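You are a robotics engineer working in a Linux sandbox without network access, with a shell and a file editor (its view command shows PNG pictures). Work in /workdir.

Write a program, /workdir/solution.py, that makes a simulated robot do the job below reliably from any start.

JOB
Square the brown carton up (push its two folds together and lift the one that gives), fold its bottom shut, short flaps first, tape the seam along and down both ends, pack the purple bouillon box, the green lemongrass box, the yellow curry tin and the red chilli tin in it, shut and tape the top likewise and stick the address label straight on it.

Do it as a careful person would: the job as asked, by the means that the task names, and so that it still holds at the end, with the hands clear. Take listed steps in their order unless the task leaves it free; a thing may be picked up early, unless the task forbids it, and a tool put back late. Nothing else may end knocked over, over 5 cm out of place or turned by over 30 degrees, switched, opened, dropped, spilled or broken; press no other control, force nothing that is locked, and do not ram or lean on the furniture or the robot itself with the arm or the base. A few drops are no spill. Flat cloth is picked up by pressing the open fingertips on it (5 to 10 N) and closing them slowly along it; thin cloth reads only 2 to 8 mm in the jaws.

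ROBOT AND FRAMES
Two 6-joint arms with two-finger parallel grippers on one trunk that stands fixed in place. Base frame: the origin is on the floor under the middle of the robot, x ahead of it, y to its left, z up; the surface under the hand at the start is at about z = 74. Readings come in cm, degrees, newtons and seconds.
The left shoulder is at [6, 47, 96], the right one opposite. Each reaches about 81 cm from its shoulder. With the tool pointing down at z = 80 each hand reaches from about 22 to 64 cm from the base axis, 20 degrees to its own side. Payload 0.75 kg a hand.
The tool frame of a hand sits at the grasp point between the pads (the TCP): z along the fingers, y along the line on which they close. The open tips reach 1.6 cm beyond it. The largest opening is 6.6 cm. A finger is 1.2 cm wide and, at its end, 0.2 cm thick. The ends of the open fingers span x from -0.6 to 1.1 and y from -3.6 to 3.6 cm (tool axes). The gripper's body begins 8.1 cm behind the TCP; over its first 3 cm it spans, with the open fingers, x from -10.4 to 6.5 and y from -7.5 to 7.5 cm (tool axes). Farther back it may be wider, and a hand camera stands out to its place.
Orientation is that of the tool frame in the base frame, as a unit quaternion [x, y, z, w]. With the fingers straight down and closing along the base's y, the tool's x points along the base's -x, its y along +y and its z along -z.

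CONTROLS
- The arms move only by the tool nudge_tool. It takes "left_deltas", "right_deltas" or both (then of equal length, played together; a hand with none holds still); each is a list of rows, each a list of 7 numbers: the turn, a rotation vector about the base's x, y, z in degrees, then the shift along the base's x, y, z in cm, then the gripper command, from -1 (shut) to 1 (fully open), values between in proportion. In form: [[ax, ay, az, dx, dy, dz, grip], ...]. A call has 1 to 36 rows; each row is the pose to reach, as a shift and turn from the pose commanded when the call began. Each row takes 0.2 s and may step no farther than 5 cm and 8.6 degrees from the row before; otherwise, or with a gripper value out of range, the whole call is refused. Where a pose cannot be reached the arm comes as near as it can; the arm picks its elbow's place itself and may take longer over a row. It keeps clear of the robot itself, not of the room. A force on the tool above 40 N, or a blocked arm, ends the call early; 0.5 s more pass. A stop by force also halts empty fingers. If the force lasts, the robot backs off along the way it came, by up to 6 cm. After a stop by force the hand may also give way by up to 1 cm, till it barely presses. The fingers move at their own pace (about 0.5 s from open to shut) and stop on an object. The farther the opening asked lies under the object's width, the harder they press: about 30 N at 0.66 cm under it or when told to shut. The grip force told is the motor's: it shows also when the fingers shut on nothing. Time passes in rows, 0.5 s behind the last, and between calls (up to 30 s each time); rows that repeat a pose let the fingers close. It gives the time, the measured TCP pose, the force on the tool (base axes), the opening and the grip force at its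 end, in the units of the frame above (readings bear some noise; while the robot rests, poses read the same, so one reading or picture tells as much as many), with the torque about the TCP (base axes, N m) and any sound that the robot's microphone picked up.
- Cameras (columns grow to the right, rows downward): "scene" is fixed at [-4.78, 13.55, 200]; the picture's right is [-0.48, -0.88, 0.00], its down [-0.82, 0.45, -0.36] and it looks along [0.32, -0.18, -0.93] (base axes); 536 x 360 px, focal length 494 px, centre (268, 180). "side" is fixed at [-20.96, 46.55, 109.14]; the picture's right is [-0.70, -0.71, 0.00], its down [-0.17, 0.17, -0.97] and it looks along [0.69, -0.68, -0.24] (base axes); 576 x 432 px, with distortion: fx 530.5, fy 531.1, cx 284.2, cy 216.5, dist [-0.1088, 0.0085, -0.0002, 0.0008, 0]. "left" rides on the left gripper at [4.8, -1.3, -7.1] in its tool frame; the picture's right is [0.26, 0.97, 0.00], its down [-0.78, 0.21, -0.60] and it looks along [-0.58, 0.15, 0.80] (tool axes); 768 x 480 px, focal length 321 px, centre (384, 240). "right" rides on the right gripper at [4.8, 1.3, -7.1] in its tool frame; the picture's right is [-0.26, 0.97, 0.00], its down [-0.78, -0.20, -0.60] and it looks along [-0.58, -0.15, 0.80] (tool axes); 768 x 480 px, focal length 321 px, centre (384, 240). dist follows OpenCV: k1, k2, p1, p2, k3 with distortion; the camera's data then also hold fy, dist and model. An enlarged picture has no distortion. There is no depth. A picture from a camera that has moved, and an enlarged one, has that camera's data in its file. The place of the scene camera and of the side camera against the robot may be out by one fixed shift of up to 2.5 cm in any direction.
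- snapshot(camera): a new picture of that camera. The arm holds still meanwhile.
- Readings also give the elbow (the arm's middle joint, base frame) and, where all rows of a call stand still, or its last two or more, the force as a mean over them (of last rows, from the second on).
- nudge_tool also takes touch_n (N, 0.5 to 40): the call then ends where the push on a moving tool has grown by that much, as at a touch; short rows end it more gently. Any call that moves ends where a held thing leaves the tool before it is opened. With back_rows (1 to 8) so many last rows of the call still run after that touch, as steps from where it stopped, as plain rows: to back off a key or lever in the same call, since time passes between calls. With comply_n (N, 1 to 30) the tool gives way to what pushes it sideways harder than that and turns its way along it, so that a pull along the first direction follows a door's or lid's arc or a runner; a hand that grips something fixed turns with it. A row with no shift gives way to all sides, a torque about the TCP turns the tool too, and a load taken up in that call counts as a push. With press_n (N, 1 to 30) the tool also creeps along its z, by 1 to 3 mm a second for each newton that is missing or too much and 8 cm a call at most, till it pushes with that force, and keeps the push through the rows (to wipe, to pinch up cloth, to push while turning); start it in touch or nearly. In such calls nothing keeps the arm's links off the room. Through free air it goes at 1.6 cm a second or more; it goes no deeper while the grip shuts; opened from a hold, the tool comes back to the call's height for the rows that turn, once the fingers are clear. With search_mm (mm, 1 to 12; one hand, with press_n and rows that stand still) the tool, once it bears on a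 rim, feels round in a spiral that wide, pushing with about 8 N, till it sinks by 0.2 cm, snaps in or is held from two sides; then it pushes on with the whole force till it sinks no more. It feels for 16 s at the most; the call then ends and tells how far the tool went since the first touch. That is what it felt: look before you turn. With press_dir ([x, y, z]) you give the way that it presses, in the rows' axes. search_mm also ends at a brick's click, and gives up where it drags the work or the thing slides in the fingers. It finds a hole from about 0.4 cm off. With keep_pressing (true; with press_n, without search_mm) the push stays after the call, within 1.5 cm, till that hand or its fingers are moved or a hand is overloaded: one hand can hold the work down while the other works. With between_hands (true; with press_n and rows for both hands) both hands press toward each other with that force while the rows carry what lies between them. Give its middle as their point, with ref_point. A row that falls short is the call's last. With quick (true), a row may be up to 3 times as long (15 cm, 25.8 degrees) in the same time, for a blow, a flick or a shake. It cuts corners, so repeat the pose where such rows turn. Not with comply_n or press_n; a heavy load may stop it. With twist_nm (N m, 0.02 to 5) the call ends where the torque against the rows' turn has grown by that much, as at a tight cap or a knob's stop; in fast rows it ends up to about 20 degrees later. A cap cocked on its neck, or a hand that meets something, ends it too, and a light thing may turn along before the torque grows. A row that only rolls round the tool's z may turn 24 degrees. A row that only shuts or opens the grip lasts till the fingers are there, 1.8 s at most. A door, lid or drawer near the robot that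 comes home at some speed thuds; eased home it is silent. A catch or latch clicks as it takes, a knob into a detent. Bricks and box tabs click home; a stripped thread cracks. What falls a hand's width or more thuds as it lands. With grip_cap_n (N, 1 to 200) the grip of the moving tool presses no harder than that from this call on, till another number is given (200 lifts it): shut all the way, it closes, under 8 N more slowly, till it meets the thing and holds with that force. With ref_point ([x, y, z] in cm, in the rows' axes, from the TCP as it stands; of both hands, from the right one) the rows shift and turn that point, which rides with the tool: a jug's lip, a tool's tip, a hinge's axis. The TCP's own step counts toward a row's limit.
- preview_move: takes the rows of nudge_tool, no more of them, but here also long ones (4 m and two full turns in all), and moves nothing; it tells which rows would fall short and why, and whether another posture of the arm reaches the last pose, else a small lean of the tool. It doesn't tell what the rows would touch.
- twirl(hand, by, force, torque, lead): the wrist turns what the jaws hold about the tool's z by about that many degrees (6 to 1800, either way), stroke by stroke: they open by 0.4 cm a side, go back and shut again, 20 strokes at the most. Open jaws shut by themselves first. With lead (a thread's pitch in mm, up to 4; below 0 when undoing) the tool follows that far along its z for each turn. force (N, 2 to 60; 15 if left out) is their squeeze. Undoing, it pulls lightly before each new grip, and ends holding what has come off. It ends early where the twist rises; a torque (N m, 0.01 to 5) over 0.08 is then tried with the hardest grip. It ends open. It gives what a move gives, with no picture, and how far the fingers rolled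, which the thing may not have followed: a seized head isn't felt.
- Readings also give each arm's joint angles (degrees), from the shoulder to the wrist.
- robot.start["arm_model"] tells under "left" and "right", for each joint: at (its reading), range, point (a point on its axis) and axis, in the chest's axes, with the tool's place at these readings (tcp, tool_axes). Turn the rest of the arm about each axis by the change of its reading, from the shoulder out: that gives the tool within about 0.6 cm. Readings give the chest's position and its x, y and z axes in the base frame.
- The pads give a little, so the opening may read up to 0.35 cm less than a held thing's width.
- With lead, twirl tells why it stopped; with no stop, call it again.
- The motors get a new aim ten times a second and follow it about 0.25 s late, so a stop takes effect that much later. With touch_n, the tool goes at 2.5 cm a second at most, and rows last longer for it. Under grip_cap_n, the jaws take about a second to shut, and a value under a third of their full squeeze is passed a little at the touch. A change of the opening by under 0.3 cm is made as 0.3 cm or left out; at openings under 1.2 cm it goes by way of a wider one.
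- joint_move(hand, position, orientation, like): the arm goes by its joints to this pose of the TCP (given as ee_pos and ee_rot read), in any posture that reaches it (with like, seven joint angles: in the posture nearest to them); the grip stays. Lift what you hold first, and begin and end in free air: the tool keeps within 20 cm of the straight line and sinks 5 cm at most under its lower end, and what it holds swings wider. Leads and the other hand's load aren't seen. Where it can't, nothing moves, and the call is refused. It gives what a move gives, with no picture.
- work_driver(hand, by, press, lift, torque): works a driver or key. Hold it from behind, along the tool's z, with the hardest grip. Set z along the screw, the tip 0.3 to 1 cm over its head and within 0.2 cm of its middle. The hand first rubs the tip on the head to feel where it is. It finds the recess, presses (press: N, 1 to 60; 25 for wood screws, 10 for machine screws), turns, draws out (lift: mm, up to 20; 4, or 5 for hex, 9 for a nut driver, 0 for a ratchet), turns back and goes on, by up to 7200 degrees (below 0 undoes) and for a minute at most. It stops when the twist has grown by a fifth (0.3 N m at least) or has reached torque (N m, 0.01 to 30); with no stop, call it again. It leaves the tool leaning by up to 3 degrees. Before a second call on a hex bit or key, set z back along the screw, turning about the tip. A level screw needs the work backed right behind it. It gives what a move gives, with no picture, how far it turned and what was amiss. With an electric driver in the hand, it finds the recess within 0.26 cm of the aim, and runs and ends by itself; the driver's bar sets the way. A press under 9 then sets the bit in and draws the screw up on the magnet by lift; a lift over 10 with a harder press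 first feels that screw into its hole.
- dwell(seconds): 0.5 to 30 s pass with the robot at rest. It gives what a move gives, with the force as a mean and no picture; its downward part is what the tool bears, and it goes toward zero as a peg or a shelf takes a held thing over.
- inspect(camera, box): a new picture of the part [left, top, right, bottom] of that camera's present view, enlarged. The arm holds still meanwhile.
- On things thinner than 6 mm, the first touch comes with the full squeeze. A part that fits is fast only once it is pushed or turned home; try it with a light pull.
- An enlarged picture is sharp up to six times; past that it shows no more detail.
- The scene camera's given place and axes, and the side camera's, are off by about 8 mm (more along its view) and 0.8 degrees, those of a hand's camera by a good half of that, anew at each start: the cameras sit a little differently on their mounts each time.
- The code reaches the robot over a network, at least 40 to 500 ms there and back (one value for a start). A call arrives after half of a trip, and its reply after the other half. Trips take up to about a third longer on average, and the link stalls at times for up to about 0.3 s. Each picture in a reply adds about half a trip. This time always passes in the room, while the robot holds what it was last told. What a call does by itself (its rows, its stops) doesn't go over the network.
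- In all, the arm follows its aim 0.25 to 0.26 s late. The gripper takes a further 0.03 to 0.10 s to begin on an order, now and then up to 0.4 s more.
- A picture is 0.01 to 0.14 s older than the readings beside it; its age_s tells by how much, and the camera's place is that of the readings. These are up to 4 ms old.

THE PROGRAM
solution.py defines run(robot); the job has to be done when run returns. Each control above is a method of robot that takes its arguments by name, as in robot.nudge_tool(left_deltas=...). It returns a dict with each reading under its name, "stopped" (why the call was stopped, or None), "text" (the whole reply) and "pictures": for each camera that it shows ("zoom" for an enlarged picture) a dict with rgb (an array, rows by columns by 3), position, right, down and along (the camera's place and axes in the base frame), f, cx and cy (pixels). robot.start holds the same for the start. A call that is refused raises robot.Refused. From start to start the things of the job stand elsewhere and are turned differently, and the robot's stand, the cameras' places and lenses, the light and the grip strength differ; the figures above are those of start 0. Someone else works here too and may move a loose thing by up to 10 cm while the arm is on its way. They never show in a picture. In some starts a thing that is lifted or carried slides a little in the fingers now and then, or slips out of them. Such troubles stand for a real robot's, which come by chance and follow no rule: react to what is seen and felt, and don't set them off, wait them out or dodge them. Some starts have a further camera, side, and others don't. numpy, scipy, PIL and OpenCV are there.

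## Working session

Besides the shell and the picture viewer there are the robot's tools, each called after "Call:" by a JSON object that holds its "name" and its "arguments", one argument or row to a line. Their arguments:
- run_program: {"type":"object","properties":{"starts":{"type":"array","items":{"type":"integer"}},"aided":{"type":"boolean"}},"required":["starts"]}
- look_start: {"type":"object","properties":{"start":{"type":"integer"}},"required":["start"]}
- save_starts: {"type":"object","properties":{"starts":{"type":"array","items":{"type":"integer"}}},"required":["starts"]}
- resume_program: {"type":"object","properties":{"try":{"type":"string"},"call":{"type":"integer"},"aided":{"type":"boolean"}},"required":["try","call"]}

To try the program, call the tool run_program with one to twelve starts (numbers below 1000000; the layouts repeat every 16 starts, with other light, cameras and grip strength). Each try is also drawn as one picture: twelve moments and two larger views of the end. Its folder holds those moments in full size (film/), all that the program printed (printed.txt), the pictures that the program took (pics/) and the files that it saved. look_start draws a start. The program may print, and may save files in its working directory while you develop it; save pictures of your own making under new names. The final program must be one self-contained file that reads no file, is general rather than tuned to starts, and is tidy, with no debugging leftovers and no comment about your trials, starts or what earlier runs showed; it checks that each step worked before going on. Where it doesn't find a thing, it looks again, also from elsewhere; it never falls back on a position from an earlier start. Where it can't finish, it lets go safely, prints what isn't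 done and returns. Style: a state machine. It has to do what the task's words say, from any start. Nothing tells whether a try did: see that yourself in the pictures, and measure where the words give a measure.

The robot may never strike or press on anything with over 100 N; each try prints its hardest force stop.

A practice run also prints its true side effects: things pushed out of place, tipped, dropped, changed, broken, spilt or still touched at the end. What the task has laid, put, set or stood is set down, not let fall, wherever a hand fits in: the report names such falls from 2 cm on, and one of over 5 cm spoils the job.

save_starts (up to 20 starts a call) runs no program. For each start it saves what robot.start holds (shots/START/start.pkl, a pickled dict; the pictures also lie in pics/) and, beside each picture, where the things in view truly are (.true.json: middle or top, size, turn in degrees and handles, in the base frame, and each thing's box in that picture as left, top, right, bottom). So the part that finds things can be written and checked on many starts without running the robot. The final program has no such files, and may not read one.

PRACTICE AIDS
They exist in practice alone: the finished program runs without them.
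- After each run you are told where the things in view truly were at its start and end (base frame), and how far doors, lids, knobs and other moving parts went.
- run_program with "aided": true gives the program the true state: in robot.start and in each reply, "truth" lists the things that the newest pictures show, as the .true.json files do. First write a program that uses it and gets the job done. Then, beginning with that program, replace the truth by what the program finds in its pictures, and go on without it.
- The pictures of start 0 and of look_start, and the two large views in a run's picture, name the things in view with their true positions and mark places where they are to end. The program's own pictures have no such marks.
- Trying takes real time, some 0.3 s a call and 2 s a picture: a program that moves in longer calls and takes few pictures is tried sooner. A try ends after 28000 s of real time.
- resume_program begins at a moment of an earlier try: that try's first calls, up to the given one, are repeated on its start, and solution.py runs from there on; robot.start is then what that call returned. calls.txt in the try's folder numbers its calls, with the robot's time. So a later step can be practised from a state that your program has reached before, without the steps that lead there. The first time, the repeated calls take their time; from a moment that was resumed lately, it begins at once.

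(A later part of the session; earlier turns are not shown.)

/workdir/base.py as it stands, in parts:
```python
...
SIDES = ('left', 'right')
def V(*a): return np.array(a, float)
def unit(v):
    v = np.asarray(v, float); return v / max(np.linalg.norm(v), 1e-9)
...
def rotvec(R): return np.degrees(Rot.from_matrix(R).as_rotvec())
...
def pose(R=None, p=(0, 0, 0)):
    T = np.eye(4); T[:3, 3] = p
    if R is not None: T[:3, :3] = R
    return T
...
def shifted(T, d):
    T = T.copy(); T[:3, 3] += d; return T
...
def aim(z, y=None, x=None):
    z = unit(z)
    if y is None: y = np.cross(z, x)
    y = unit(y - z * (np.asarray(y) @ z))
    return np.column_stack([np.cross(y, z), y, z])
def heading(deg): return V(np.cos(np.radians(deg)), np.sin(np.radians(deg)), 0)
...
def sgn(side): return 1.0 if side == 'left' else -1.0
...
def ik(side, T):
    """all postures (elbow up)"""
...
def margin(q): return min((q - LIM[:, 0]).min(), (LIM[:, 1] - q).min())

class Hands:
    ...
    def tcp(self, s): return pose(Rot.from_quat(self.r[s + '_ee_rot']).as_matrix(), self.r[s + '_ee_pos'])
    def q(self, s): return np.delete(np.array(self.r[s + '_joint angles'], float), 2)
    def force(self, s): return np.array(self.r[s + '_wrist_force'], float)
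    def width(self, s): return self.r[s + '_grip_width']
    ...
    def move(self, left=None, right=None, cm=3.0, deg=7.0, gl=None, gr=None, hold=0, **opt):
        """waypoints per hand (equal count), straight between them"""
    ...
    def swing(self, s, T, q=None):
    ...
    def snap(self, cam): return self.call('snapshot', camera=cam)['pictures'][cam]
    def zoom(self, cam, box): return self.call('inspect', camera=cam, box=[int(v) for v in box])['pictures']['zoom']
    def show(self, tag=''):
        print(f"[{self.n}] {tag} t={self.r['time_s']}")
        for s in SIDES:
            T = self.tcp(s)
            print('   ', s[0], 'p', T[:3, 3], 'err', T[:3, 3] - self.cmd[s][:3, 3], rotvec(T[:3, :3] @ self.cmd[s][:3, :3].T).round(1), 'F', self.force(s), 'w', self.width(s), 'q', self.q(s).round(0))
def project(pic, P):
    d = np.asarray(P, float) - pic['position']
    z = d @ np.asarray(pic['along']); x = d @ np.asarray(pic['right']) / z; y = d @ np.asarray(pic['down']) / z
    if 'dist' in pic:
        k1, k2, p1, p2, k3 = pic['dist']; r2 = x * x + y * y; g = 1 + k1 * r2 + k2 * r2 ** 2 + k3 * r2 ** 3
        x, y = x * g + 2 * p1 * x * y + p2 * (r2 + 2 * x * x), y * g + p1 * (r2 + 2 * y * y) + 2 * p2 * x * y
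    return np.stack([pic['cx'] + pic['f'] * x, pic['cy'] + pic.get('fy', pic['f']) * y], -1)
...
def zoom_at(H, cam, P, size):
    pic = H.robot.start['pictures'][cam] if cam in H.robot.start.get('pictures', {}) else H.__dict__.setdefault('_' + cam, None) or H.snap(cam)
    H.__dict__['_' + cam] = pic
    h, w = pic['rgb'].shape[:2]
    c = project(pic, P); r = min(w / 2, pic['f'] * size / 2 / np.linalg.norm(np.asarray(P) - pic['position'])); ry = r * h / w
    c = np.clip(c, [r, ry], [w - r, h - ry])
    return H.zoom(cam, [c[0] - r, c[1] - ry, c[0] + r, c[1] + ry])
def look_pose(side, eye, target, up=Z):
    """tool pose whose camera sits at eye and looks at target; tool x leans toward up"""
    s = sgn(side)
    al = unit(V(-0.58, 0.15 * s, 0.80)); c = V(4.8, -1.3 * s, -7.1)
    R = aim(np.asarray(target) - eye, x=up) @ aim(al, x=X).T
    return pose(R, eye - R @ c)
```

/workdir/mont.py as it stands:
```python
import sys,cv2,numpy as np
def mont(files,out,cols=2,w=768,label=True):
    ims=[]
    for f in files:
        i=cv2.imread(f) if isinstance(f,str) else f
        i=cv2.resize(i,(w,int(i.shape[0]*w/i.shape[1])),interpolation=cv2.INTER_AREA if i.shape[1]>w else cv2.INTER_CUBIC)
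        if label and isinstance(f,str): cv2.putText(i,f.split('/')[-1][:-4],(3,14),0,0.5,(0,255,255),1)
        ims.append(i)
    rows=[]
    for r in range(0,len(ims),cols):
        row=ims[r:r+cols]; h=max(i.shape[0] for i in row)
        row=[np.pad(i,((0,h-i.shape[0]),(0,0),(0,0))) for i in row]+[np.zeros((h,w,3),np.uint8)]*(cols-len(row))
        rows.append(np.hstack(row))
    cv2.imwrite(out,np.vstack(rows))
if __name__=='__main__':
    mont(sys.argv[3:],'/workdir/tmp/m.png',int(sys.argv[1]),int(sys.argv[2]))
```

Call:
{"name": "run_program", "arguments": {
  "starts": [0]
}}

```text
start 0: the program ran to its end; ended at 10 s after 7 calls; force stops 0; side effects: none; picture: runs/005_start0/film.png
truly, at the start (base frame, cm): brown carton middle [40.5, -16.9, 74.2], turned -94.0 degrees; purple bouillon box middle [26.2, 4.3, 75.6], turned 63.0 degrees; brown carton inside top [36.1, -16.6, 81.8], turned -94.0 degrees; green lemongrass box middle [30.8, 15.3, 75.7], turned -166.0 degrees; yellow curry tin middle [44.7, 1.9, 75.9], turned -104.0 degrees; red chilli tin middle [35.7, 1.9, 75.8], turned -130.0 degrees; address label middle [54.2, 8.5, 81.5], turned -88.0 degrees; brown carton left wall middle [40.8, -13.4, 74.8], turned to 2.0 degrees (shut 90.0, open 0.0); brown carton left bottom flap middle [32.4, -12.8, 74.8], turned to 0.0 degrees (shut 90.0, open 0.0); brown carton front bottom flap middle [31.7, -16.2, 74.2], turned to 0.0 degrees (shut 90.0, open 0.0); brown carton back wall middle [39.4, -31.9, 75.1], turned to 178.0 degrees (shut 90.0, open 0.0); brown carton back bottom flap middle [30.5, -31.2, 75.1], turned to 0.0 degrees (shut 90.0, open 0.0); brown carton left top flap middle [49.3, -14.1, 74.8], turned to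 0.0 degrees (shut 90.0, open 0.0); brown carton front top flap middle [49.4, -17.6, 74.2], turned to 0.0 degrees (shut 90.0, open 0.0); brown carton back top flap middle [48.2, -32.6, 75.1], turned to 0.0 degrees (shut 90.0, open 0.0); label feeder middle [56.8, 8.5, 77.7], turned -88.0 degrees
truly, at the end (base frame, cm): brown carton middle [40.5, -16.9, 74.2], turned -94.0 degrees; purple bouillon box middle [26.2, 4.3, 75.6], turned 63.0 degrees; brown carton inside top [36.1, -16.6, 81.8], turned -94.0 degrees; green lemongrass box middle [30.8, 15.3, 75.7], turned -166.0 degrees; yellow curry tin middle [44.7, 1.9, 75.9], turned -104.0 degrees; red chilli tin middle [35.7, 1.9, 75.8], turned -130.0 degrees; address label middle [54.2, 8.5, 81.5], turned -88.0 degrees; brown carton back wall middle [39.4, -31.9, 75.1], turned to 178.0 degrees (shut 90.0, open 0.0); brown carton back bottom flap middle [30.5, -31.2, 75.1], turned to 0.0 degrees (shut 90.0, open 0.0); brown carton back top flap middle [48.2, -32.6, 75.1], turned to 0.0 degrees (shut 90.0, open 0.0); blue toothpick holder middle [26.2, 28.5, 76.9], turned -90.0 degrees; brown carton left bottom flap middle [32.4, -12.8, 74.8], turned to 0.0 degrees (shut 90.0, open 0.0); red tape gun middle [50.0, -53.5, 76.9], turned -9.0 degrees; black pepper shaker middle [33.4, 31.5, 76.8], turned -90.0 degrees; brown carton left wall middle [40.8, -13.4, 74.8], turned to 2.0 degrees (shut 90.0, open 0.0); brown carton front bottom flap middle [31.7, -16.2, 74.2], turned to 0.0 degrees (shut 90.0, open 0.0)
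truly, parts that move: brown carton left wall turns from 90 (shut) to 0 (open) degrees: 2 at the start, 2 to 2 on the way, 2 at the end; brown carton left bottom flap turns from 90 (shut) to 0 (open) degrees: 0 at the start, 0 to 0 on the way, 0 at the end; brown carton front bottom flap turns from 90 (shut) to 0 (open) degrees: 0 at the start, 0 to 0 on the way, 0 at the end; brown carton back wall turns from 90 (shut) to 0 (open) degrees: 178 at the start, 178 to 178 on the way, 178 at the end; brown carton back bottom flap turns from 90 (shut) to 0 (open) degrees: 0 at the start, 0 to 0 on the way, 0 at the end; brown carton left top flap turns from 90 (shut) to 0 (open) degrees: 0 at the start, 0 to 0 on the way, 0 at the end; brown carton front top flap turns from 90 (shut) to 0 (open) degrees: 0 at the start, 0 to 0 on the way, 0 at the end; brown carton back top flap turns from 90 (shut) to 0 (open) degrees: 0 at the start, 0 to 0 on the way, 0 at the end
[2]  t=4.5
    l p [ 28.21   8.02 103.54] err [ 0.21  0.02 -0.46] [0.5 1.  0.4] F [ 1.3 -2.2 -1.6] w 6.59 q [60. 19. 70.  1. 93. 22.]
    r p [ 37.2  -39.04 106.35] err [ 0.27  0.3  -0.17] [0.3 0.6 0.1] F [ 2.8  1.  -0.9] w 6.59 q [14. -6. 97.  0. 91. 14.]
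[[298.25 219.99]
 [294.36  78.86]
 [160.6  221.3 ]]
[4]  t=6.4
    l p [ 28.2    8.02 103.58] err [ 0.2   0.02 -0.42] [0.4 0.9 0.3] F [ 2.  -1.3 -1.8] w 0.0 q [60. 18. 70.  1. 93. 22.]
    r p [ 37.2  -39.05 106.37] err [ 0.27  0.29 -0.15] [0.3 0.6 0.1] F [ 3.9  0.9 -1. ] w 6.59 q [14. -6. 97.  0. 91. 14.]
[[298.25 219.99]
 [294.36  78.86]
 [160.6  221.3 ]]
[6]  t=10.2
    l p [ 27.98   8.15 104.38] err [-0.02  0.15  0.38] [1.  1.8 0.4] F [-0.8  1.2  0.8] w 0.0 q [ 60.  19.  68.   1.  95. -68.]
    r p [ 37.19 -39.07 106.41] err [ 0.26  0.27 -0.11] [0.3 0.6 0.1] F [ 2.5  1.  -0.5] w 6.59 q [14. -6. 97.  0. 91. 14.]
[[298.25 219.99]
 [294.36  78.86]
 [160.6  221.3 ]]
```

```bash
cd /workdir; python3 mont.py 3 576 runs/005_start0/pics/*zoom.png
```

```text
(no output)
```

View /workdir/tmp/m.png

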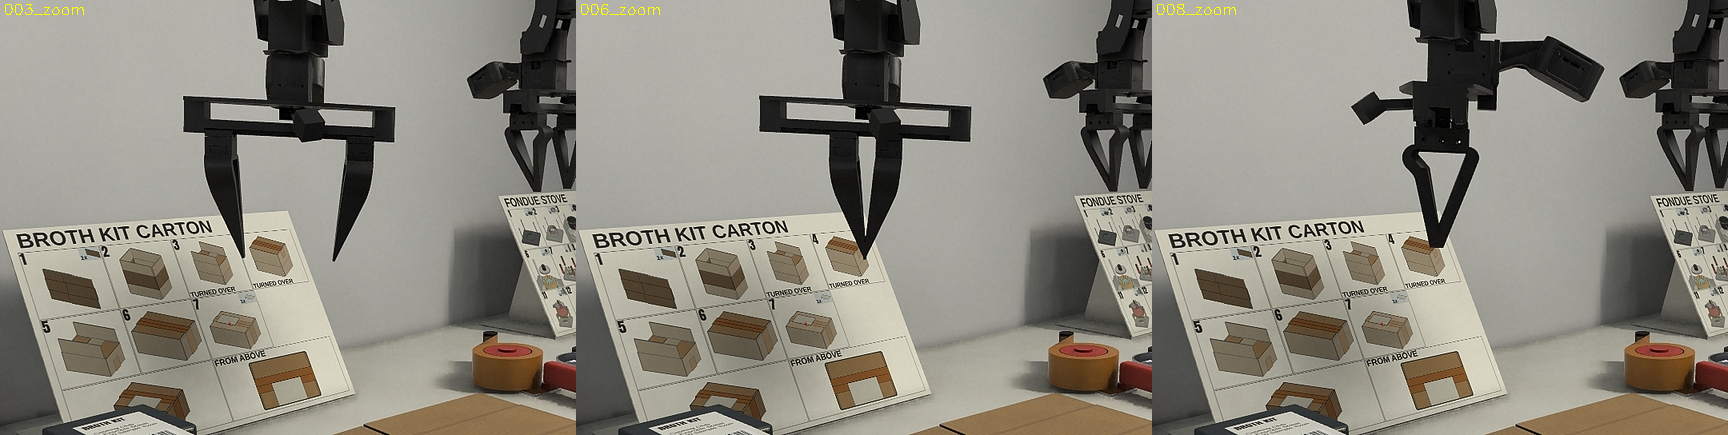

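```bash
cd /workdir; cat >> base.py <<'E'

TABLE, TIP = 74.0, 1.6
def box_points(x, y, z, n=3):
    return np.stack(np.meshgrid(np.linspace(*x, n), np.linspace(*y, n), np.linspace(*z, n)), -1).reshape(-1, 3)
def hand_points(side, w):
    pts = []
    for d in (0, 1.5, 3, 4.5, 6.4, 8.5):
        hx = 0.55 + 0.33 * d if d < 7 else 2.0
        for s in (1, -1):
            for y in (w / 2 + 0.07 * max(0, d - 1.5), w / 2 + min(2.6, 0.2 + 0.37 * d)):
                pts += [(hx, s * y, TIP - d), (-hx, s * y, TIP - d)]
    c = -1.3 * sgn(side)
    return np.vstack([pts, box_points((-3, 2.7), (-7.5, 7.5), (-11, -8.1), 4), box_points((-3.5, 2), (-2.5, 2.5), (-22, -11), 4),
                      box_points((4.3, 6.5), (c - 1.2, c + 1.2), (-9.5, -7), 2), box_points((-11.5, -5), (-2.3, 2.3), (-14, -9))])
def tip_pose(R, p, off=(0, 0, TIP)): return pose(R, np.asarray(p) - R @ np.asarray(off, float))
def best_q(side, T):
    c = ik(side, T)
    return c[0].round(0) if c else None
def carton_truth(H, tag=''):
    t = H.truth; out = []
    if 'brown carton' in t: c = t['brown carton']; out.append(f"C {c['centre']} yaw {c['yaw']} tilt {c['tilt']}")
    for n, e in sorted(t.items()):
        if 'now' in e: out.append(''.join(w[0] for w in n.split()[2:]).replace('f', 'F', 0) + f":{e['now']:.0f}")
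    print('    truth', tag, ' '.join(out))
E
cat > solution.py <<'E'
import sys; sys.path.insert(0,'/workdir')
from base import *
def run(robot):
    H=Hands(robot)
    c=H.truth['brown carton']; u=heading(c['yaw']); v=np.cross(Z,u); o=V(*c['centre'][:2],TABLE)
    def tilt(d,t): return unit(d*np.sin(np.radians(t))-Z*np.cos(np.radians(t)))
    RL=aim(tilt(u,20),x=-u); RR=aim(tilt(-u,20),x=u)
    Lp=o-12.5*u; Rp=o+27.8*u
    print(best_q('left',tip_pose(RL,Lp)),best_q('right',tip_pose(RR,Rp)))
    H.move(left=tip_pose(RL,Lp+Z*12),right=tip_pose(RR,Rp+Z*12),hold=2); H.show()
    H.move(left=tip_pose(RL,Lp+Z*2.5),right=tip_pose(RR,Rp+Z*2.5),hold=2); H.show()
    for k in range(6):
        H.move(left=shifted(H.cmd['left'],-Z*0.6),right=shifted(H.cmd['right'],-Z*0.6),hold=2); H.show()
    zoom_at(H,'side',o+8*u+Z*5,60)
    H.move(left=shifted(H.cmd['left'],Z*1.0),right=shifted(H.cmd['right'],Z*1.0),hold=2); H.show()
    for k in range(4):
        H.move(left=shifted(H.cmd['left'],u*0.6),right=shifted(H.cmd['right'],-u*0.6),hold=2); H.show(); carton_truth(H)
    zoom_at(H,'side',o+8*u+Z*5,60)
    R1=H.cmd['right'].copy()
    for th in (5,10,15,20,30,40,50):
        a=np.radians(th)
        H.move(right=shifted(R1,15*((np.cos(a)-1)*u+np.sin(a)*Z)),cm=0.7,hold=1); H.show(th); carton_truth(H)
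        if th in (15,50): zoom_at(H,'side',o+8*u+Z*5,60)
    H.move(right=shifted(H.cmd['right'],8*u+3*Z),cm=1,hold=3); carton_truth(H)
    zoom_at(H,'side',o+8*u+Z*5,60); carton_truth(H)
E
```

```text
(no output)
```

Call:
{"name": "run_program", "arguments": {
  "starts": [0],
  "aided": true
}}

```text
start 0: the program ran to its end; ended at 31 s after 26 calls; force stops 0; side effects: none; picture: runs/006_start0/film.png
truly, at the start (base frame, cm): brown carton middle [40.5, -16.9, 74.2], turned -94.0 degrees; purple bouillon box middle [26.2, 4.3, 75.6], turned 63.0 degrees; brown carton inside top [36.1, -16.6, 81.8], turned -94.0 degrees; green lemongrass box middle [30.8, 15.3, 75.7], turned -166.0 degrees; yellow curry tin middle [44.7, 1.9, 75.9], turned -104.0 degrees; red chilli tin middle [35.7, 1.9, 75.8], turned -130.0 degrees; address label middle [54.2, 8.5, 81.5], turned -88.0 degrees; brown carton left wall middle [40.8, -13.4, 74.8], turned to 2.0 degrees (shut 90.0, open 0.0); brown carton left bottom flap middle [32.4, -12.8, 74.8], turned to 0.0 degrees (shut 90.0, open 0.0); brown carton front bottom flap middle [31.7, -16.2, 74.2], turned to 0.0 degrees (shut 90.0, open 0.0); brown carton back wall middle [39.4, -31.9, 75.1], turned to 178.0 degrees (shut 90.0, open 0.0); brown carton back bottom flap middle [30.5, -31.2, 75.1], turned to 0.0 degrees (shut 90.0, open 0.0); brown carton left top flap middle [49.3, -14.1, 74.8], turned to 0.0 degrees (shut 90.0, open 0.0); brown carton front top flap middle [49.4, -17.6, 74.2], turned to 0.0 degrees (shut 90.0, open 0.0); brown carton back top flap middle [48.2, -32.6, 75.1], turned to 0.0 degrees (shut 90.0, open 0.0); label feeder middle [56.8, 8.5, 77.7], turned -88.0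 degrees
truly, at the end (base frame, cm): brown carton middle [41.2, -17.0, 74.2], turned -96.0 degrees; purple bouillon box middle [26.2, 4.3, 75.6], turned 63.0 degrees; brown carton inside top [36.8, -16.6, 81.9], turned -96.0 degrees; green lemongrass box middle [30.8, 15.3, 75.7], turned -166.0 degrees; yellow curry tin middle [44.7, 1.9, 75.9], turned -104.0 degrees; red chilli tin middle [35.7, 1.9, 75.8], turned -130.0 degrees; address label middle [54.2, 8.5, 81.5], turned -88.0 degrees; brown carton left wall middle [41.6, -13.5, 74.8], turned to 2.0 degrees (shut 90.0, open 0.0); brown carton left top flap middle [50.0, -14.4, 74.8], turned to 0.2 degrees (shut 90.0, open 0.0); brown carton left bottom flap middle [33.1, -12.7, 74.8], turned to 0.2 degrees (shut 90.0, open 0.0); brown carton front top flap middle [50.1, -17.9, 74.2], turned to -0.0 degrees (shut 90.0, open 0.0); brown carton front bottom flap middle [32.4, -16.1, 74.2], turned to 0.0 degrees (shut 90.0, open 0.0); brown carton right wall middle [39.4, -35.4, 74.4], turned to 2.0 degrees (shut 90.0, open 0.0); brown carton back wall middle [39.7, -31.9, 75.1], turned to 178.0 degrees (shut 90.0, open 0.0); brown carton right bottom flap middle [30.9, -34.6, 74.4], turned to 0.0 degrees (shut 90.0, open 0.0); label feeder middle [56.8, 8.5, 77.7], turned -88.0 degrees
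truly, parts that move: brown carton left wall turns from 90 (shut) to 0 (open) degrees: 2 at the start, 2 to 2 on the way, 2 at the end; brown carton left bottom flap turns from 90 (shut) to 0 (open) degrees: 0 at the start, 0 to 0.2 on the way, 0.2 at the end; brown carton front bottom flap turns from 90 (shut) to 0 (open) degrees: 0 at the start, 0 to 0 on the way, 0 at the end; brown carton back wall turns from 90 (shut) to 0 (open) degrees: 178 at the start, 178 to 178 on the way, 178 at the end; brown carton back bottom flap turns from 90 (shut) to 0 (open) degrees: 0 at the start, 0 to 0.4 on the way, 0.4 at the end; brown carton left top flap turns from 90 (shut) to 0 (open) degrees: 0 at the start, 0 to 0.2 on the way, 0.2 at the end; brown carton front top flap turns from 90 (shut) to 0 (open) degrees: 0 at the start, 0 to 0 on the way, -0 at the end; brown carton back top flap turns from 90 (shut) to 0 (open) degrees: 0 at the start, 0 to 0 on the way, 0 at the end
.0 tilt 1 bbf:0 btf:0 bw:178 fbf:0 ftf:0 lbf:0 ltf:0 lw:2
[17] 10 t=20.7
    l p [41.94 -4.72 76.51] err [0.7  1.56 1.11] [0.9 2.1 0.5] F [-13.2  24.5  20.8] w 6.59 q [ 51.  64.  42.  16.  62. -49.]
    r p [ 38.52 -43.47  77.84] err [-0.19 -0.91 -0.17] [ 0.6  2.  -2. ] F [ 3.7 -5.5 -5.1] w 6.59 q [  -6.   21.  126.   33.   40. -117.]
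    truth  C [40.6, -16.8, 74.8] yaw -95.0 tilt 3 bbf:0 btf:0 bw:178 fbf:0 ftf:0 lbf:0 ltf:0 lw:2
[18] 15 t=21.8
    l p [41.95 -4.72 76.51] err [0.71 1.56 1.11] [0.8 2.2 0.7] F [-12.8  24.1  20.3] w 6.59 q [ 51.  64.  42.  16.  62. -49.]
    r p [ 38.51 -43.32  79.1 ] err [-0.22 -1.05 -0.19] [ 0.6  2.1 -2.3] F [ 2.7 -5.4 -5.3] w 6.59 q [  -6.   19.  126.   32.   42. -115.]
    truth  C [40.6, -16.8, 75.2] yaw -95.0 tilt 5 bbf:0 btf:0 bw:178 fbf:0 ftf:0 lbf:0 ltf:0 lw:2
[20] 20 t=23.1
    l p [41.97 -4.71 76.5 ] err [0.73 1.57 1.1 ] [0.8 2.3 1. ] F [-12.7  24.9  21.1] w 6.59 q [ 51.  64.  42.  16.  62. -48.]
    r p [ 38.4  -43.12  80.27] err [-0.35 -1.24 -0.26] [ 0.7  2.3 -2.8] F [ 0.5 -6.8 -5.6] w 6.59 q [  -6.   17.  126.   31.   43. -112.]
    truth  C [40.6, -16.7, 75.5] yaw -95.0 tilt 7 bbf:0 btf:0 bw:178 fbf:0 ftf:0 lbf:0 ltf:0 lw:2
[21] 30 t=24.6
    l p [42.85 -4.67 76.57] err [1.61 1.61 1.17] [0.  1.2 1.6] F [-5.5 15.4 13.4] w 6.59 q [ 50.  64.  41.  16.  61. -49.]
    r p [ 38.77 -42.68  82.53] err [-0.06 -1.9  -0.37] [ 0.4  2.2 -3.6] F [-0.4 -9.6 -3.9] w 6.59 q [  -4.   14.  125.   28.   46. -107.]
    truth  C [41.3, -16.6, 76.3] yaw -96.0 tilt 10 bbf:0 btf:0 bw:178 fbf:0 ftf:0 lbf:0 ltf:0 lw:2
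[22] 40 t=26.2
    l p [42.88 -4.65 76.55] err [1.64 1.63 1.15] [0.1 1.3 1.7] F [-5.6 14.7 14.2] w 6.59 q [ 50.  65.  41.  16.  61. -48.]
    r p [ 38.99 -42.17  84.79] err [ 0.06 -2.89 -0.26] [-0.3  1.7 -3.4] F [ -1.6 -15.2  -1.7] w 6.59 q [  -3.   10.  124.   26.   49. -104.]
    truth  C [41.4, -16.4, 76.9] yaw -95.0 tilt 14 bbf:0 btf:0 bw:178 fbf:0 ftf:0 lbf:0 ltf:0 lw:2
[23] 50 t=27.7
    l p [42.93 -4.59 76.54] err [1.69 1.69 1.14] [0.1 1.4 2.1] F [-5.6 15.  15. ] w 6.59 q [ 50.  65.  41.  16.  61. -48.]
    r p [ 39.22 -41.54  86.56] err [ 0.16 -4.1  -0.33] [-0.9  1.8 -3.6] F [ -3.6 -22.8   1.2] w 6.59 q [ -2.   8. 122.  24.  52. -99.]
    truth  C [41.4, -16.3, 77.6] yaw -95.0 tilt 17 bbf:0 btf:0 bw:178 fbf:0 ftf:0 lbf:0 ltf:0 lw:2
    truth  C [41.2, -17.0, 74.2] yaw -96.0 tilt 0 bw:178 fbf:0 ftf:-0 lbf:0 ltf:0 lw:2 rbf:0
    truth  C [41.2, -17.0, 74.2] yaw -96.0 tilt 0 bbf:0 bw:178 fbf:0 ftf:-0 lbf:0 ltf:0 lw:2
```

```bash
cd /workdir; head -52 runs/006_start0/printed.txt | cut -c1-130; python3 mont.py 3 560 runs/006_start0/pics/*zoom.png
```

```text
[ 51.  60.  52.  17.  54. -51.] [  -9.   25.  126.   36.   36. -125.]
[1]  t=3.8
    l p [41.04 -3.68 87.44] err [-0.37  0.2  -0.06] [ 0.5  1.7 -0.2] F [-6.1  7.   0.9] w 6.59 q [ 51.  52.  46.  16.  70. -47.]
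    r p [ 38.18 -45.09  87.83] err [-0.34  0.09  0.33] [0.8 1.5 0.1] F [-4.3  1.3  1.1] w 6.59 q [  -9.    6.  122.   24.   58. -1
[2]  t=5.5
    l p [41.05 -3.74 78.32] err [-0.36  0.14  0.32] [ 0.1  1.5 -0.2] F [ 1.  -1.5  2.6] w 6.59 q [ 51.  58.  52.  17.  58. -51.]
    r p [ 38.57 -45.06  78.52] err [0.05 0.12 0.52] [0.8 1.1 0.1] F [ 0.8 -0.1  2.8] w 6.59 q [  -9.   20.  126.   32.   42. -120.
[3]  t=6.7
    l p [41.04 -3.68 77.68] err [-0.37  0.2   0.28] [ 0.2  1.5 -0.2] F [ 0.4 -0.2  2.9] w 6.59 q [ 51.  58.  52.  17.  58. -51.]
    r p [ 38.54 -45.07  77.96] err [0.02 0.11 0.56] [0.9 1.2 0.1] F [-0.1 -0.4  2.6] w 6.59 q [  -9.   21.  126.   32.   41. -121.
[4]  t=7.8
    l p [41.02 -3.71 77.15] err [-0.39  0.17  0.35] [ 0.2  1.5 -0.2] F [-1.5  2.2  3. ] w 6.59 q [ 51.  59.  52.  18.  57. -51.]
    r p [ 38.55 -45.08  77.38] err [0.03 0.1  0.58] [0.8 1.1 0.1] F [ 1.  -0.2  3.4] w 6.59 q [  -9.   22.  126.   33.   40. -122.
[5]  t=9.0
    l p [41.07 -3.65 76.61] err [-0.34  0.23  0.41] [ 0.1  1.5 -0.2] F [-0.1 -1.   2. ] w 6.59 q [ 51.  59.  52.  18.  56. -52.]
    r p [ 38.46 -45.07  76.74] err [-0.06  0.11  0.54] [0.9 1.3 0.1] F [-1.2  0.3  3.1] w 6.59 q [  -9.   24.  126.   34.   39. -1
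[6]  t=10.1
    l p [41.08 -3.68 76.55] err [-0.33  0.2   0.95] [ 0.   1.5 -0.4] F [-3.1  6.  10.2] w 6.59 q [ 50.  59.  52.  18.  56. -52.]
    r p [ 38.53 -45.06  76.24] err [0.01 0.12 0.64] [0.8 1.1 0.1] F [ 0.2 -0.4  2.5] w 6.59 q [  -9.   24.  126.   34.   38. -124.
[7]  t=11.3
    l p [41.1  -3.7  76.54] err [-0.31  0.18  1.54] [-0.3  1.5 -0.6] F [-3.   6.9 18.4] w 6.59 q [ 50.  59.  52.  18.  56. -52.]
    r p [ 38.5  -45.08  75.85] err [-0.02  0.1   0.85] [1.  1.1 0.1] F [-2.4 -2.3 12.6] w 6.59 q [  -9.   25.  126.   35.   38. -1
[8]  t=12.4
    l p [41.13 -3.73 76.52] err [-0.28  0.15  2.12] [-0.5  1.5 -0.6] F [-11.8  17.9  24.1] w 6.59 q [ 50.  59.  52.  18.  56. -53.
    r p [ 38.54 -45.13  75.82] err [0.02 0.05 1.42] [ 1.3  1.1 -0.3] F [-10.   -4.2  32.8] w 6.59 q [  -9.   25.  126.   36.   38.
[10]  t=13.7
    l p [41.1  -3.7  76.54] err [-0.31  0.18  1.14] [-0.4  1.8 -0.6] F [-7.4 10.8 15.8] w 6.59 q [ 50.  59.  52.  18.  56. -53.]
    r p [ 38.51 -45.11  75.86] err [-0.01  0.07  0.46] [ 1.2  1.2 -0.3] F [-1.  -1.3  6.6] w 6.59 q [  -9.   25.  126.   36.   38.
[11]  t=14.8
    l p [41.2  -3.85 76.51] err [-0.17  0.63  1.11] [ 0.3  1.8 -1.1] F [-12.9  20.6  16.6] w 6.59 q [ 50.  60.  50.  18.  58. -52.
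    r p [ 38.51 -45.11  75.86] err [-0.05 -0.53  0.46] [ 1.1  1.2 -0.2] F [ 1.6 -6.   5.4] w 6.59 q [  -9.   25.  126.   35.   38.
    truth  C [40.5, -16.9, 74.2] yaw -94.0 tilt 0 bbf:0 btf:0 bw:178 fbf:0 ftf:0 lbf:0 ltf:0 lw:2
[12]  t=16.0
    l p [41.5  -4.25 76.51] err [0.17 0.83 1.11] [ 0.3  1.7 -0.9] F [-12.7  20.9  18.2] w 6.59 q [ 50.  62.  47.  18.  59. -52.]
    r p [ 38.52 -45.12  75.85] err [-0.09 -1.14  0.45] [ 0.8  1.2 -0.4] F [-1.3 -9.7 11.5] w 6.59 q [  -9.   25.  126.   35.   38.
    truth  C [40.5, -16.9, 74.2] yaw -94.0 tilt 0 bbf:0 btf:0 bw:178 fbf:0 ftf:0 lbf:0 ltf:0 lw:2
[13]  t=17.1
    l p [41.77 -4.56 76.52] err [0.49 1.12 1.12] [ 0.4  1.8 -0. ] F [-12.4  21.1  18.8] w 6.59 q [ 51.  63.  44.  17.  60. -50.]
    r p [ 38.6  -43.58  75.86] err [-0.05 -0.2   0.46] [ 0.8  1.3 -0.4] F [ 0.9 -3.3  1.8] w 6.59 q [  -6.   25.  126.   36.   37.
    truth  C [40.6, -16.8, 74.2] yaw -94.0 tilt 0 bbf:0 btf:0 bw:178 fbf:0 ftf:0 lbf:0 ltf:0 lw:2
[14]  t=18.3
    l p [41.93 -4.71 76.51] err [0.69 1.57 1.11] [0.8 2.1 0.4] F [-13.9  26.8  21.5] w 6.59 q [ 51.  64.  42.  16.  62. -49.]
    r p [ 38.71 -43.58  75.84] err [ 0.02 -0.8   0.44] [ 0.9  1.3 -1.3] F [ 1.3 -5.2  4.1] w 6.59 q [  -6.   25.  126.   36.   37.
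    truth  C [40.6, -16.8, 74.3] yaw -94.0 tilt 0 bbf:0 btf:0 bw:178 fbf:0 ftf:0 lbf:0 ltf:0 lw:2
[16] 5 t=19.5
    l p [41.93 -4.72 76.51] err [0.69 1.56 1.11] [0.8 2.2 0.4] F [-12.4  24.9  20.9] w 6.59 q [ 51.  64.  42.  16.  62. -49.]
    r p [ 38.52 -43.52  76.55] err [-0.17 -0.79 -0.16] [ 0.8  2.  -1.7] F [ 4.4 -5.3 -6.2] w 6.59 q [  -6.   24.  126.   35.   38.
    truth  C [40.6, -16.8, 74.4] yaw -95.0 tilt 1 bbf:0 btf:0 bw:178 fbf:0 ftf:0 lbf:0 ltf:0 lw:2
[17] 10 t=20.7
    l p [41.94 -4.72 76.51] err [0.7  1.56 1.11] [0.9 2.1 0.5] F [-13.2  24.5  20.8] w 6.59 q [ 51.  64.  42.  16.  62. -49.]
    r p [ 38.52 -43.47  77.84] err [-0.19 -0.91 -0.17] [ 0.6  2.  -2. ] F [ 3.7 -5.5 -5.1] w 6.59 q [  -6.   21.  126.   33.   40.
    truth  C [40.6, -16.8, 74.8] yaw -95.0 tilt 3 bbf:0 btf:0 bw:178 fbf:0 ftf:0 lbf:0 ltf:0 lw:2
```

View /workdir/tmp/m.png

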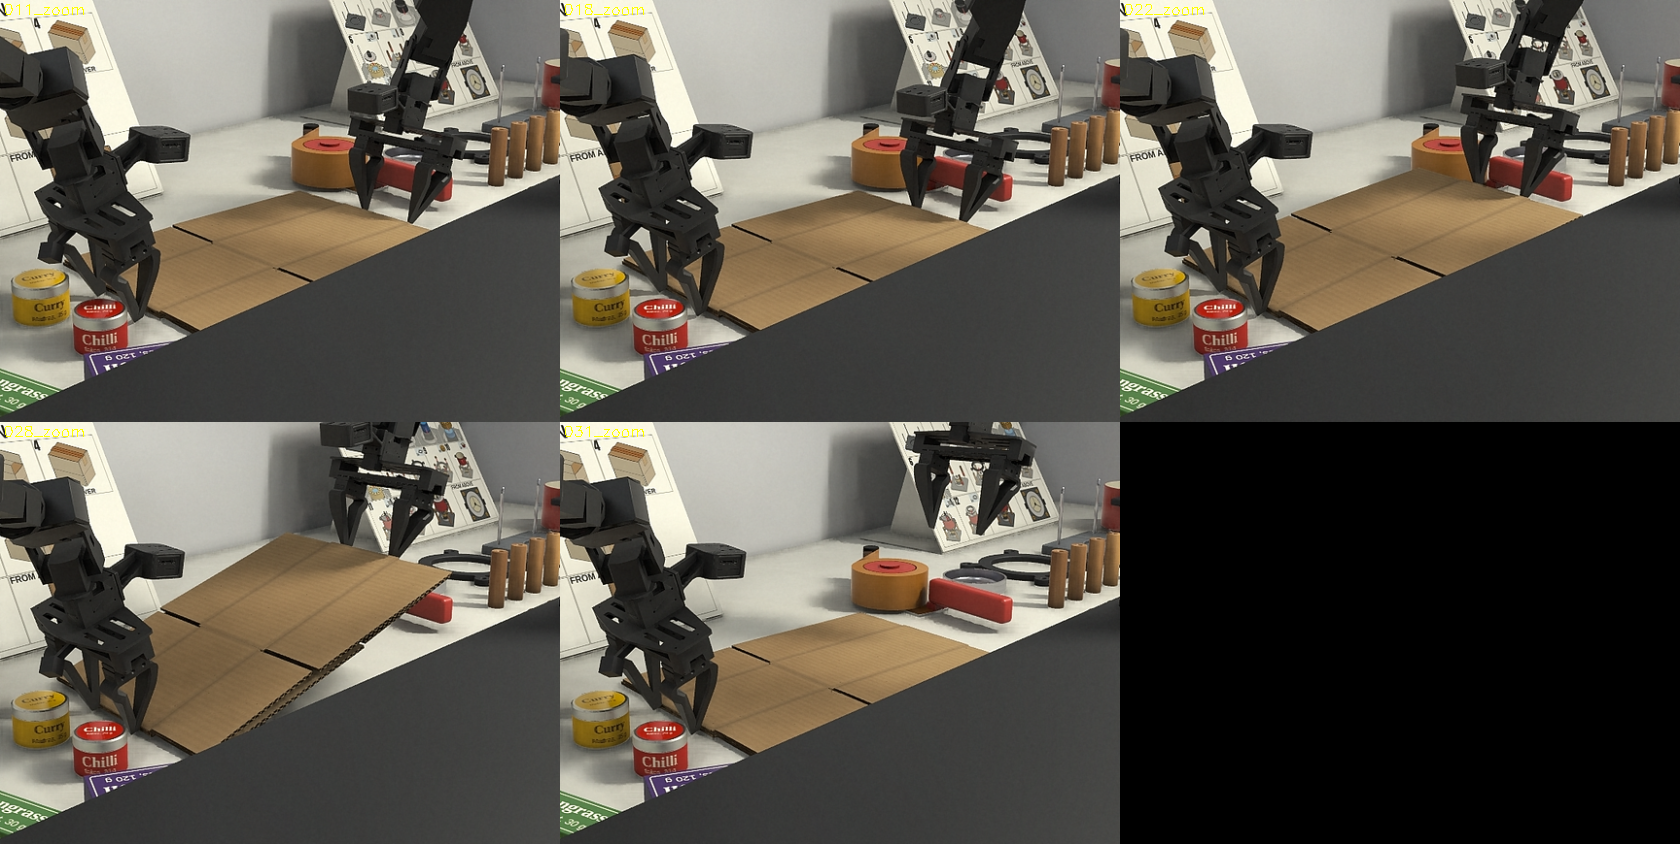

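```bash
cd /workdir; python3 - <<'E'
s=open('base.py').read()
s=s.replace('''        print(f"[{self.n}] {tag} t={self.r['time_s']}")
        for s in SIDES:
            T = self.tcp(s)
            print('   ', s[0], 'p', T[:3, 3], 'err', T[:3, 3] - self.cmd[s][:3, 3], rotvec(T[:3, :3] @ self.cmd[s][:3, :3].T).round(1), 'F', self.force(s), 'w', self.width(s), 'q', self.q(s).round(0))''',
'''        f = lambda v: ','.join(f'{x:.1f}' for x in v); g = lambda v: ','.join(f'{x:.0f}' for x in v)
        print(f"[{self.n}] {tag}", *[f"{s[0].upper()} p({f(self.tcp(s)[:3, 3])}) e({f(self.tcp(s)[:3, 3] - self.cmd[s][:3, 3])}) F({g(self.force(s))}) w{self.width(s):.1f}" for s in SIDES if s[0] in which])''')
s=s.replace("def show(self, tag=''):","def show(self, tag='', which='lr'):")
s+='''
def tilt(d, t): return unit(unit(d) * np.sin(np.radians(t)) - Z * np.cos(np.radians(t)))
'''
open('base.py','w').write(s)
E
cat > solution.py <<'E'
import sys; sys.path.insert(0,'/workdir')
from base import *
def run(robot):
    H=Hands(robot)
    c=H.truth['brown carton']; u=heading(c['yaw']); v=np.cross(Z,u); o=V(*c['centre'][:2],TABLE)
    RL=aim(tilt(u,20),x=-u); RR=aim(tilt(-u,20),x=u)
    Lp=o-12.5*u; Rp=o+27.8*u
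    H.move(left=tip_pose(RL,Lp+Z*12),right=tip_pose(RR,Rp+Z*12),hold=2)
    H.move(left=tip_pose(RL,Lp+Z*0.8),right=tip_pose(RR,Rp+Z*0.1),hold=2,cm=1.5); H.show()
    for k in range(12):
        H.move(left=shifted(H.cmd['left'],u*0.4),right=shifted(H.cmd['right'],-u*0.7),hold=3); H.show(); carton_truth(H)
    zoom_at(H,'side',o+8*u+Z*5,60)
E
```

```text
(no output)
```

Call:
{"name": "run_program", "arguments": {
  "starts": [0],
  "aided": true
}}

```text
start 0: the program ran to its end; ended at 22 s after 15 calls; force stops 0; side effects: kit carton is still touched; kit carton right is still touched; kit carton back is still touched; picture: runs/007_start0/film.png
truly, at the start (base frame, cm): brown carton middle [40.5, -16.9, 74.2], turned -94.0 degrees; purple bouillon box middle [26.2, 4.3, 75.6], turned 63.0 degrees; brown carton inside top [36.1, -16.6, 81.8], turned -94.0 degrees; green lemongrass box middle [30.8, 15.3, 75.7], turned -166.0 degrees; yellow curry tin middle [44.7, 1.9, 75.9], turned -104.0 degrees; red chilli tin middle [35.7, 1.9, 75.8], turned -130.0 degrees; address label middle [54.2, 8.5, 81.5], turned -88.0 degrees; brown carton left wall middle [40.8, -13.4, 74.8], turned to 2.0 degrees (shut 90.0, open 0.0); brown carton left bottom flap middle [32.4, -12.8, 74.8], turned to 0.0 degrees (shut 90.0, open 0.0); brown carton front bottom flap middle [31.7, -16.2, 74.2], turned to 0.0 degrees (shut 90.0, open 0.0); brown carton back wall middle [39.4, -31.9, 75.1], turned to 178.0 degrees (shut 90.0, open 0.0); brown carton back bottom flap middle [30.5, -31.2, 75.1], turned to 0.0 degrees (shut 90.0, open 0.0); brown carton left top flap middle [49.3, -14.1, 74.8], turned to 0.0 degrees (shut 90.0, open 0.0); brown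 carton front top flap middle [49.4, -17.6, 74.2], turned to 0.0 degrees (shut 90.0, open 0.0); brown carton back top flap middle [48.2, -32.6, 75.1], turned to 0.0 degrees (shut 90.0, open 0.0); label feeder middle [56.8, 8.5, 77.7], turned -88.0 degrees
truly, at the end (base frame, cm): brown carton middle [43.0, -15.4, 74.4], turned -95.0 degrees; purple bouillon box middle [26.2, 4.3, 75.6], turned 63.0 degrees; brown carton inside top [38.5, -15.2, 82.1], turned -95.0 degrees; green lemongrass box middle [30.8, 15.3, 75.7], turned -166.0 degrees; yellow curry tin middle [44.7, 1.9, 75.9], turned -104.0 degrees; red chilli tin middle [35.7, 1.9, 75.8], turned -130.0 degrees; address label middle [54.2, 8.5, 81.5], turned -88.0 degrees; brown carton left wall middle [43.2, -11.9, 75.2], turned to 2.0 degrees (shut 90.0, open 0.0); brown carton right wall middle [41.5, -33.8, 74.3], turned to 2.0 degrees (shut 90.0, open 0.0); brown carton left top flap middle [51.7, -12.6, 75.1], turned to 0.0 degrees (shut 90.0, open 0.0); brown carton right bottom flap middle [33.0, -33.1, 74.3], turned to -0.0 degrees (shut 90.0, open 0.0); brown carton back wall middle [41.8, -30.3, 75.0], turned to 178.0 degrees (shut 90.0, open 0.0); brown carton right top flap middle [49.9, -34.5, 74.3], turned to 0.0 degrees (shut 90.0, open 0.0); brown carton left bottom flap middle [34.8, -11.2, 75.2], turned to 0.0 degrees (shut 90.0, open 0.0); brown carton front top flap middle [51.8, -16.1, 74.4], turned to 0.0 degrees (shut 90.0, open 0.0); brown carton back bottom flap middle [32.9, -29.6, 75.1], turned to 0.0 degrees (shut 90.0, open 0.0)
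truly, parts that move: brown carton left wall turns from 90 (shut) to 0 (open) degrees: 2 at the start, 2 to 2 on the way, 2 at the end; brown carton left bottom flap turns from 90 (shut) to 0 (open) degrees: 0 at the start, 0 to 0 on the way, 0 at the end; brown carton front bottom flap turns from 90 (shut) to 0 (open) degrees: 0 at the start, 0 to 0 on the way, -0 at the end; brown carton back wall turns from 90 (shut) to 0 (open) degrees: 178 at the start, 178 to 178 on the way, 178 at the end; brown carton back bottom flap turns from 90 (shut) to 0 (open) degrees: 0 at the start, 0 to 0 on the way, 0 at the end; brown carton left top flap turns from 90 (shut) to 0 (open) degrees: 0 at the start, 0 to 0 on the way, 0 at the end; brown carton front top flap turns from 90 (shut) to 0 (open) degrees: 0 at the start, 0 to 0 on the way, 0 at the end; brown carton back top flap turns from 90 (shut) to 0 (open) degrees: 0 at the start, 0 to 0 on the way, 0 at the end
-0.0,0.0,0.5) F(1,-1,2) w6.6
    truth  C [40.5, -16.9, 74.2] yaw -94.0 tilt 0 bbf:0 btf:0 bw:178 fbf:0 ftf:0 lbf:0 ltf:0 lw:2
[5]  L p(41.5,-4.2,76.6) e(0.1,0.9,0.3) F(-9,13,7) w6.6 R p(38.7,-43.3,76.1) e(-0.0,-0.2,0.5) F(-1,-3,2) w6.6
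    truth  C [40.4, -16.5, 74.2] yaw -93.0 tilt 0 bbf:0 btf:0 bw:178 fbf:0 ftf:0 lbf:0 ltf:0 lw:2
[6]  L p(41.6,-4.2,76.5) e(0.3,1.2,0.2) F(-11,17,8) w6.6 R p(38.8,-43.2,76.1) e(0.1,-0.8,0.5) F(0,-5,1) w6.6
    truth  C [40.4, -16.5, 74.3] yaw -93.0 tilt 0 bbf:0 btf:0 bw:178 fbf:0 ftf:0 lbf:0 ltf:0 lw:2
[7]  L p(41.8,-4.3,76.5) e(0.5,1.5,0.2) F(-13,21,11) w6.6 R p(39.0,-43.1,76.1) e(0.2,-1.4,0.5) F(0,-9,2) w6.6
    truth  C [40.5, -16.4, 74.2] yaw -94.0 tilt 0 bbf:0 btf:0 bw:178 fbf:0 ftf:0 lbf:0 ltf:0 lw:2
[8]  L p(43.1,-4.0,76.5) e(1.8,2.2,0.2) F(-8,18,7) w6.6 R p(39.1,-42.7,76.0) e(0.3,-1.7,0.4) F(-3,-10,3) w6.6
    truth  C [41.8, -16.1, 74.3] yaw -94.0 tilt 1 bbf:0 btf:0 bw:178 fbf:-0 ftf:0 lbf:0 ltf:0 lw:2
[9]  L p(43.7,-4.0,76.6) e(2.5,2.6,0.3) F(-9,22,8) w6.6 R p(39.2,-42.6,76.0) e(0.3,-2.3,0.4) F(-1,-13,2) w6.6
    truth  C [42.4, -16.1, 74.3] yaw -94.0 tilt 1 bbf:0 btf:0 bw:178 fbf:-0 ftf:0 lbf:0 ltf:0 lw:2
[10]  L p(44.2,-4.0,76.6) e(3.1,3.1,0.3) F(-8,24,10) w6.6 R p(39.3,-42.4,76.0) e(0.4,-2.8,0.4) F(-2,-16,2) w6.6
    truth  C [42.9, -16.0, 74.3] yaw -95.0 tilt 1 bbf:0 btf:0 bw:178 fbf:-0 ftf:0 lbf:0 ltf:0 lw:2
[11]  L p(45.0,-3.8,76.6) e(3.9,3.6,0.3) F(-8,25,11) w6.6 R p(39.4,-42.2,76.0) e(0.4,-3.4,0.4) F(-3,-19,4) w6.6
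    truth  C [43.0, -15.8, 74.3] yaw -95.0 tilt 1 bbf:0 btf:0 bw:178 fbf:-0 ftf:0 lbf:0 ltf:0 lw:2
[12]  L p(45.9,-3.5,76.6) e(4.8,4.4,0.3) F(-6,26,11) w6.6 R p(39.4,-41.9,76.0) e(0.4,-3.7,0.3) F(-6,-21,5) w6.6
    truth  C [42.9, -15.4, 74.3] yaw -95.0 tilt 1 bbf:0 btf:0 bw:178 fbf:-0 ftf:0 lbf:0 ltf:0 lw:2
[13]  L p(46.0,-3.5,76.6) e(4.9,4.8,0.3) F(-8,29,12) w6.6 R p(39.5,-41.8,75.9) e(0.4,-4.3,0.3) F(-8,-26,7) w6.6
    truth  C [42.9, -15.4, 74.4] yaw -95.0 tilt 1 bbf:0 btf:0 bw:178 fbf:-0 ftf:0 lbf:0 ltf:0 lw:2
  ! 14 stopped in row 2 (right hand): the arm was blocked (hand on something outside); the commanded pose is now the measured one ['left hand out of reach, approached as far as the arm can: row 1 (row 1: joint 2 at its end (1 is at the shoulder); short by 0.6 cm and 0.0 degrees)']
[14]  L p(46.0,-3.5,76.5) e(0.0,0.0,0.0) F(2,-2,1) w6.6 R p(39.5,-41.8,75.9) e(0.0,0.0,0.0) F(-1,0,1) w6.6
    truth  C [43.0, -15.4, 74.4] yaw -95.0 tilt 1 bbf:0 btf:0 bw:178 fbf:-0 ftf:0 lbf:0 ltf:0 lw:2
```

```bash
cd /workdir
cat > solution.py <<'E'
import sys; sys.path.insert(0,'/workdir')
from base import *
def run(robot):
    H=Hands(robot)
    c=H.truth['brown carton']; u=heading(c['yaw']); v=np.cross(Z,u); o=V(*c['centre'][:2],TABLE)
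    zoom_at(H,'side',o-11*u-8*v,12)
    zoom_at(H,'side',o+4*u-8*v,12)
    H.move(left=shifted(H.cmd['left'],V(-5,20,5)), right=shifted(H.cmd['right'],V(0,-20,8)))
    zoom_at(H,'scene',o+4*u-8*v,20)
    zoom_at(H,'scene',o+7*u,55)
    for eye,tg,up in [(o+4*u-20*v+Z*14,o+4*u-12.5*v,-Z),(o+24*u+20*v+Z*14,o+26*u+8*v,-Z),(o+4*u-9*v+Z*18,o+4*u-9*v,-X)]:
        T=look_pose('right',eye,tg,up)
        print(T[:3,3],[ (q.round(0),margin(q)) for q in ik('right',T)])
        try:
            H.swing('right',T)
        except robot.Refused as e: print(e); continue
        p=H.snap('right')
        c=project(p,tg)
        H.zoom('right',[c[0]-110,c[1]-69,c[0]+110,c[1]+69])
E
```

```text
(no output)
```

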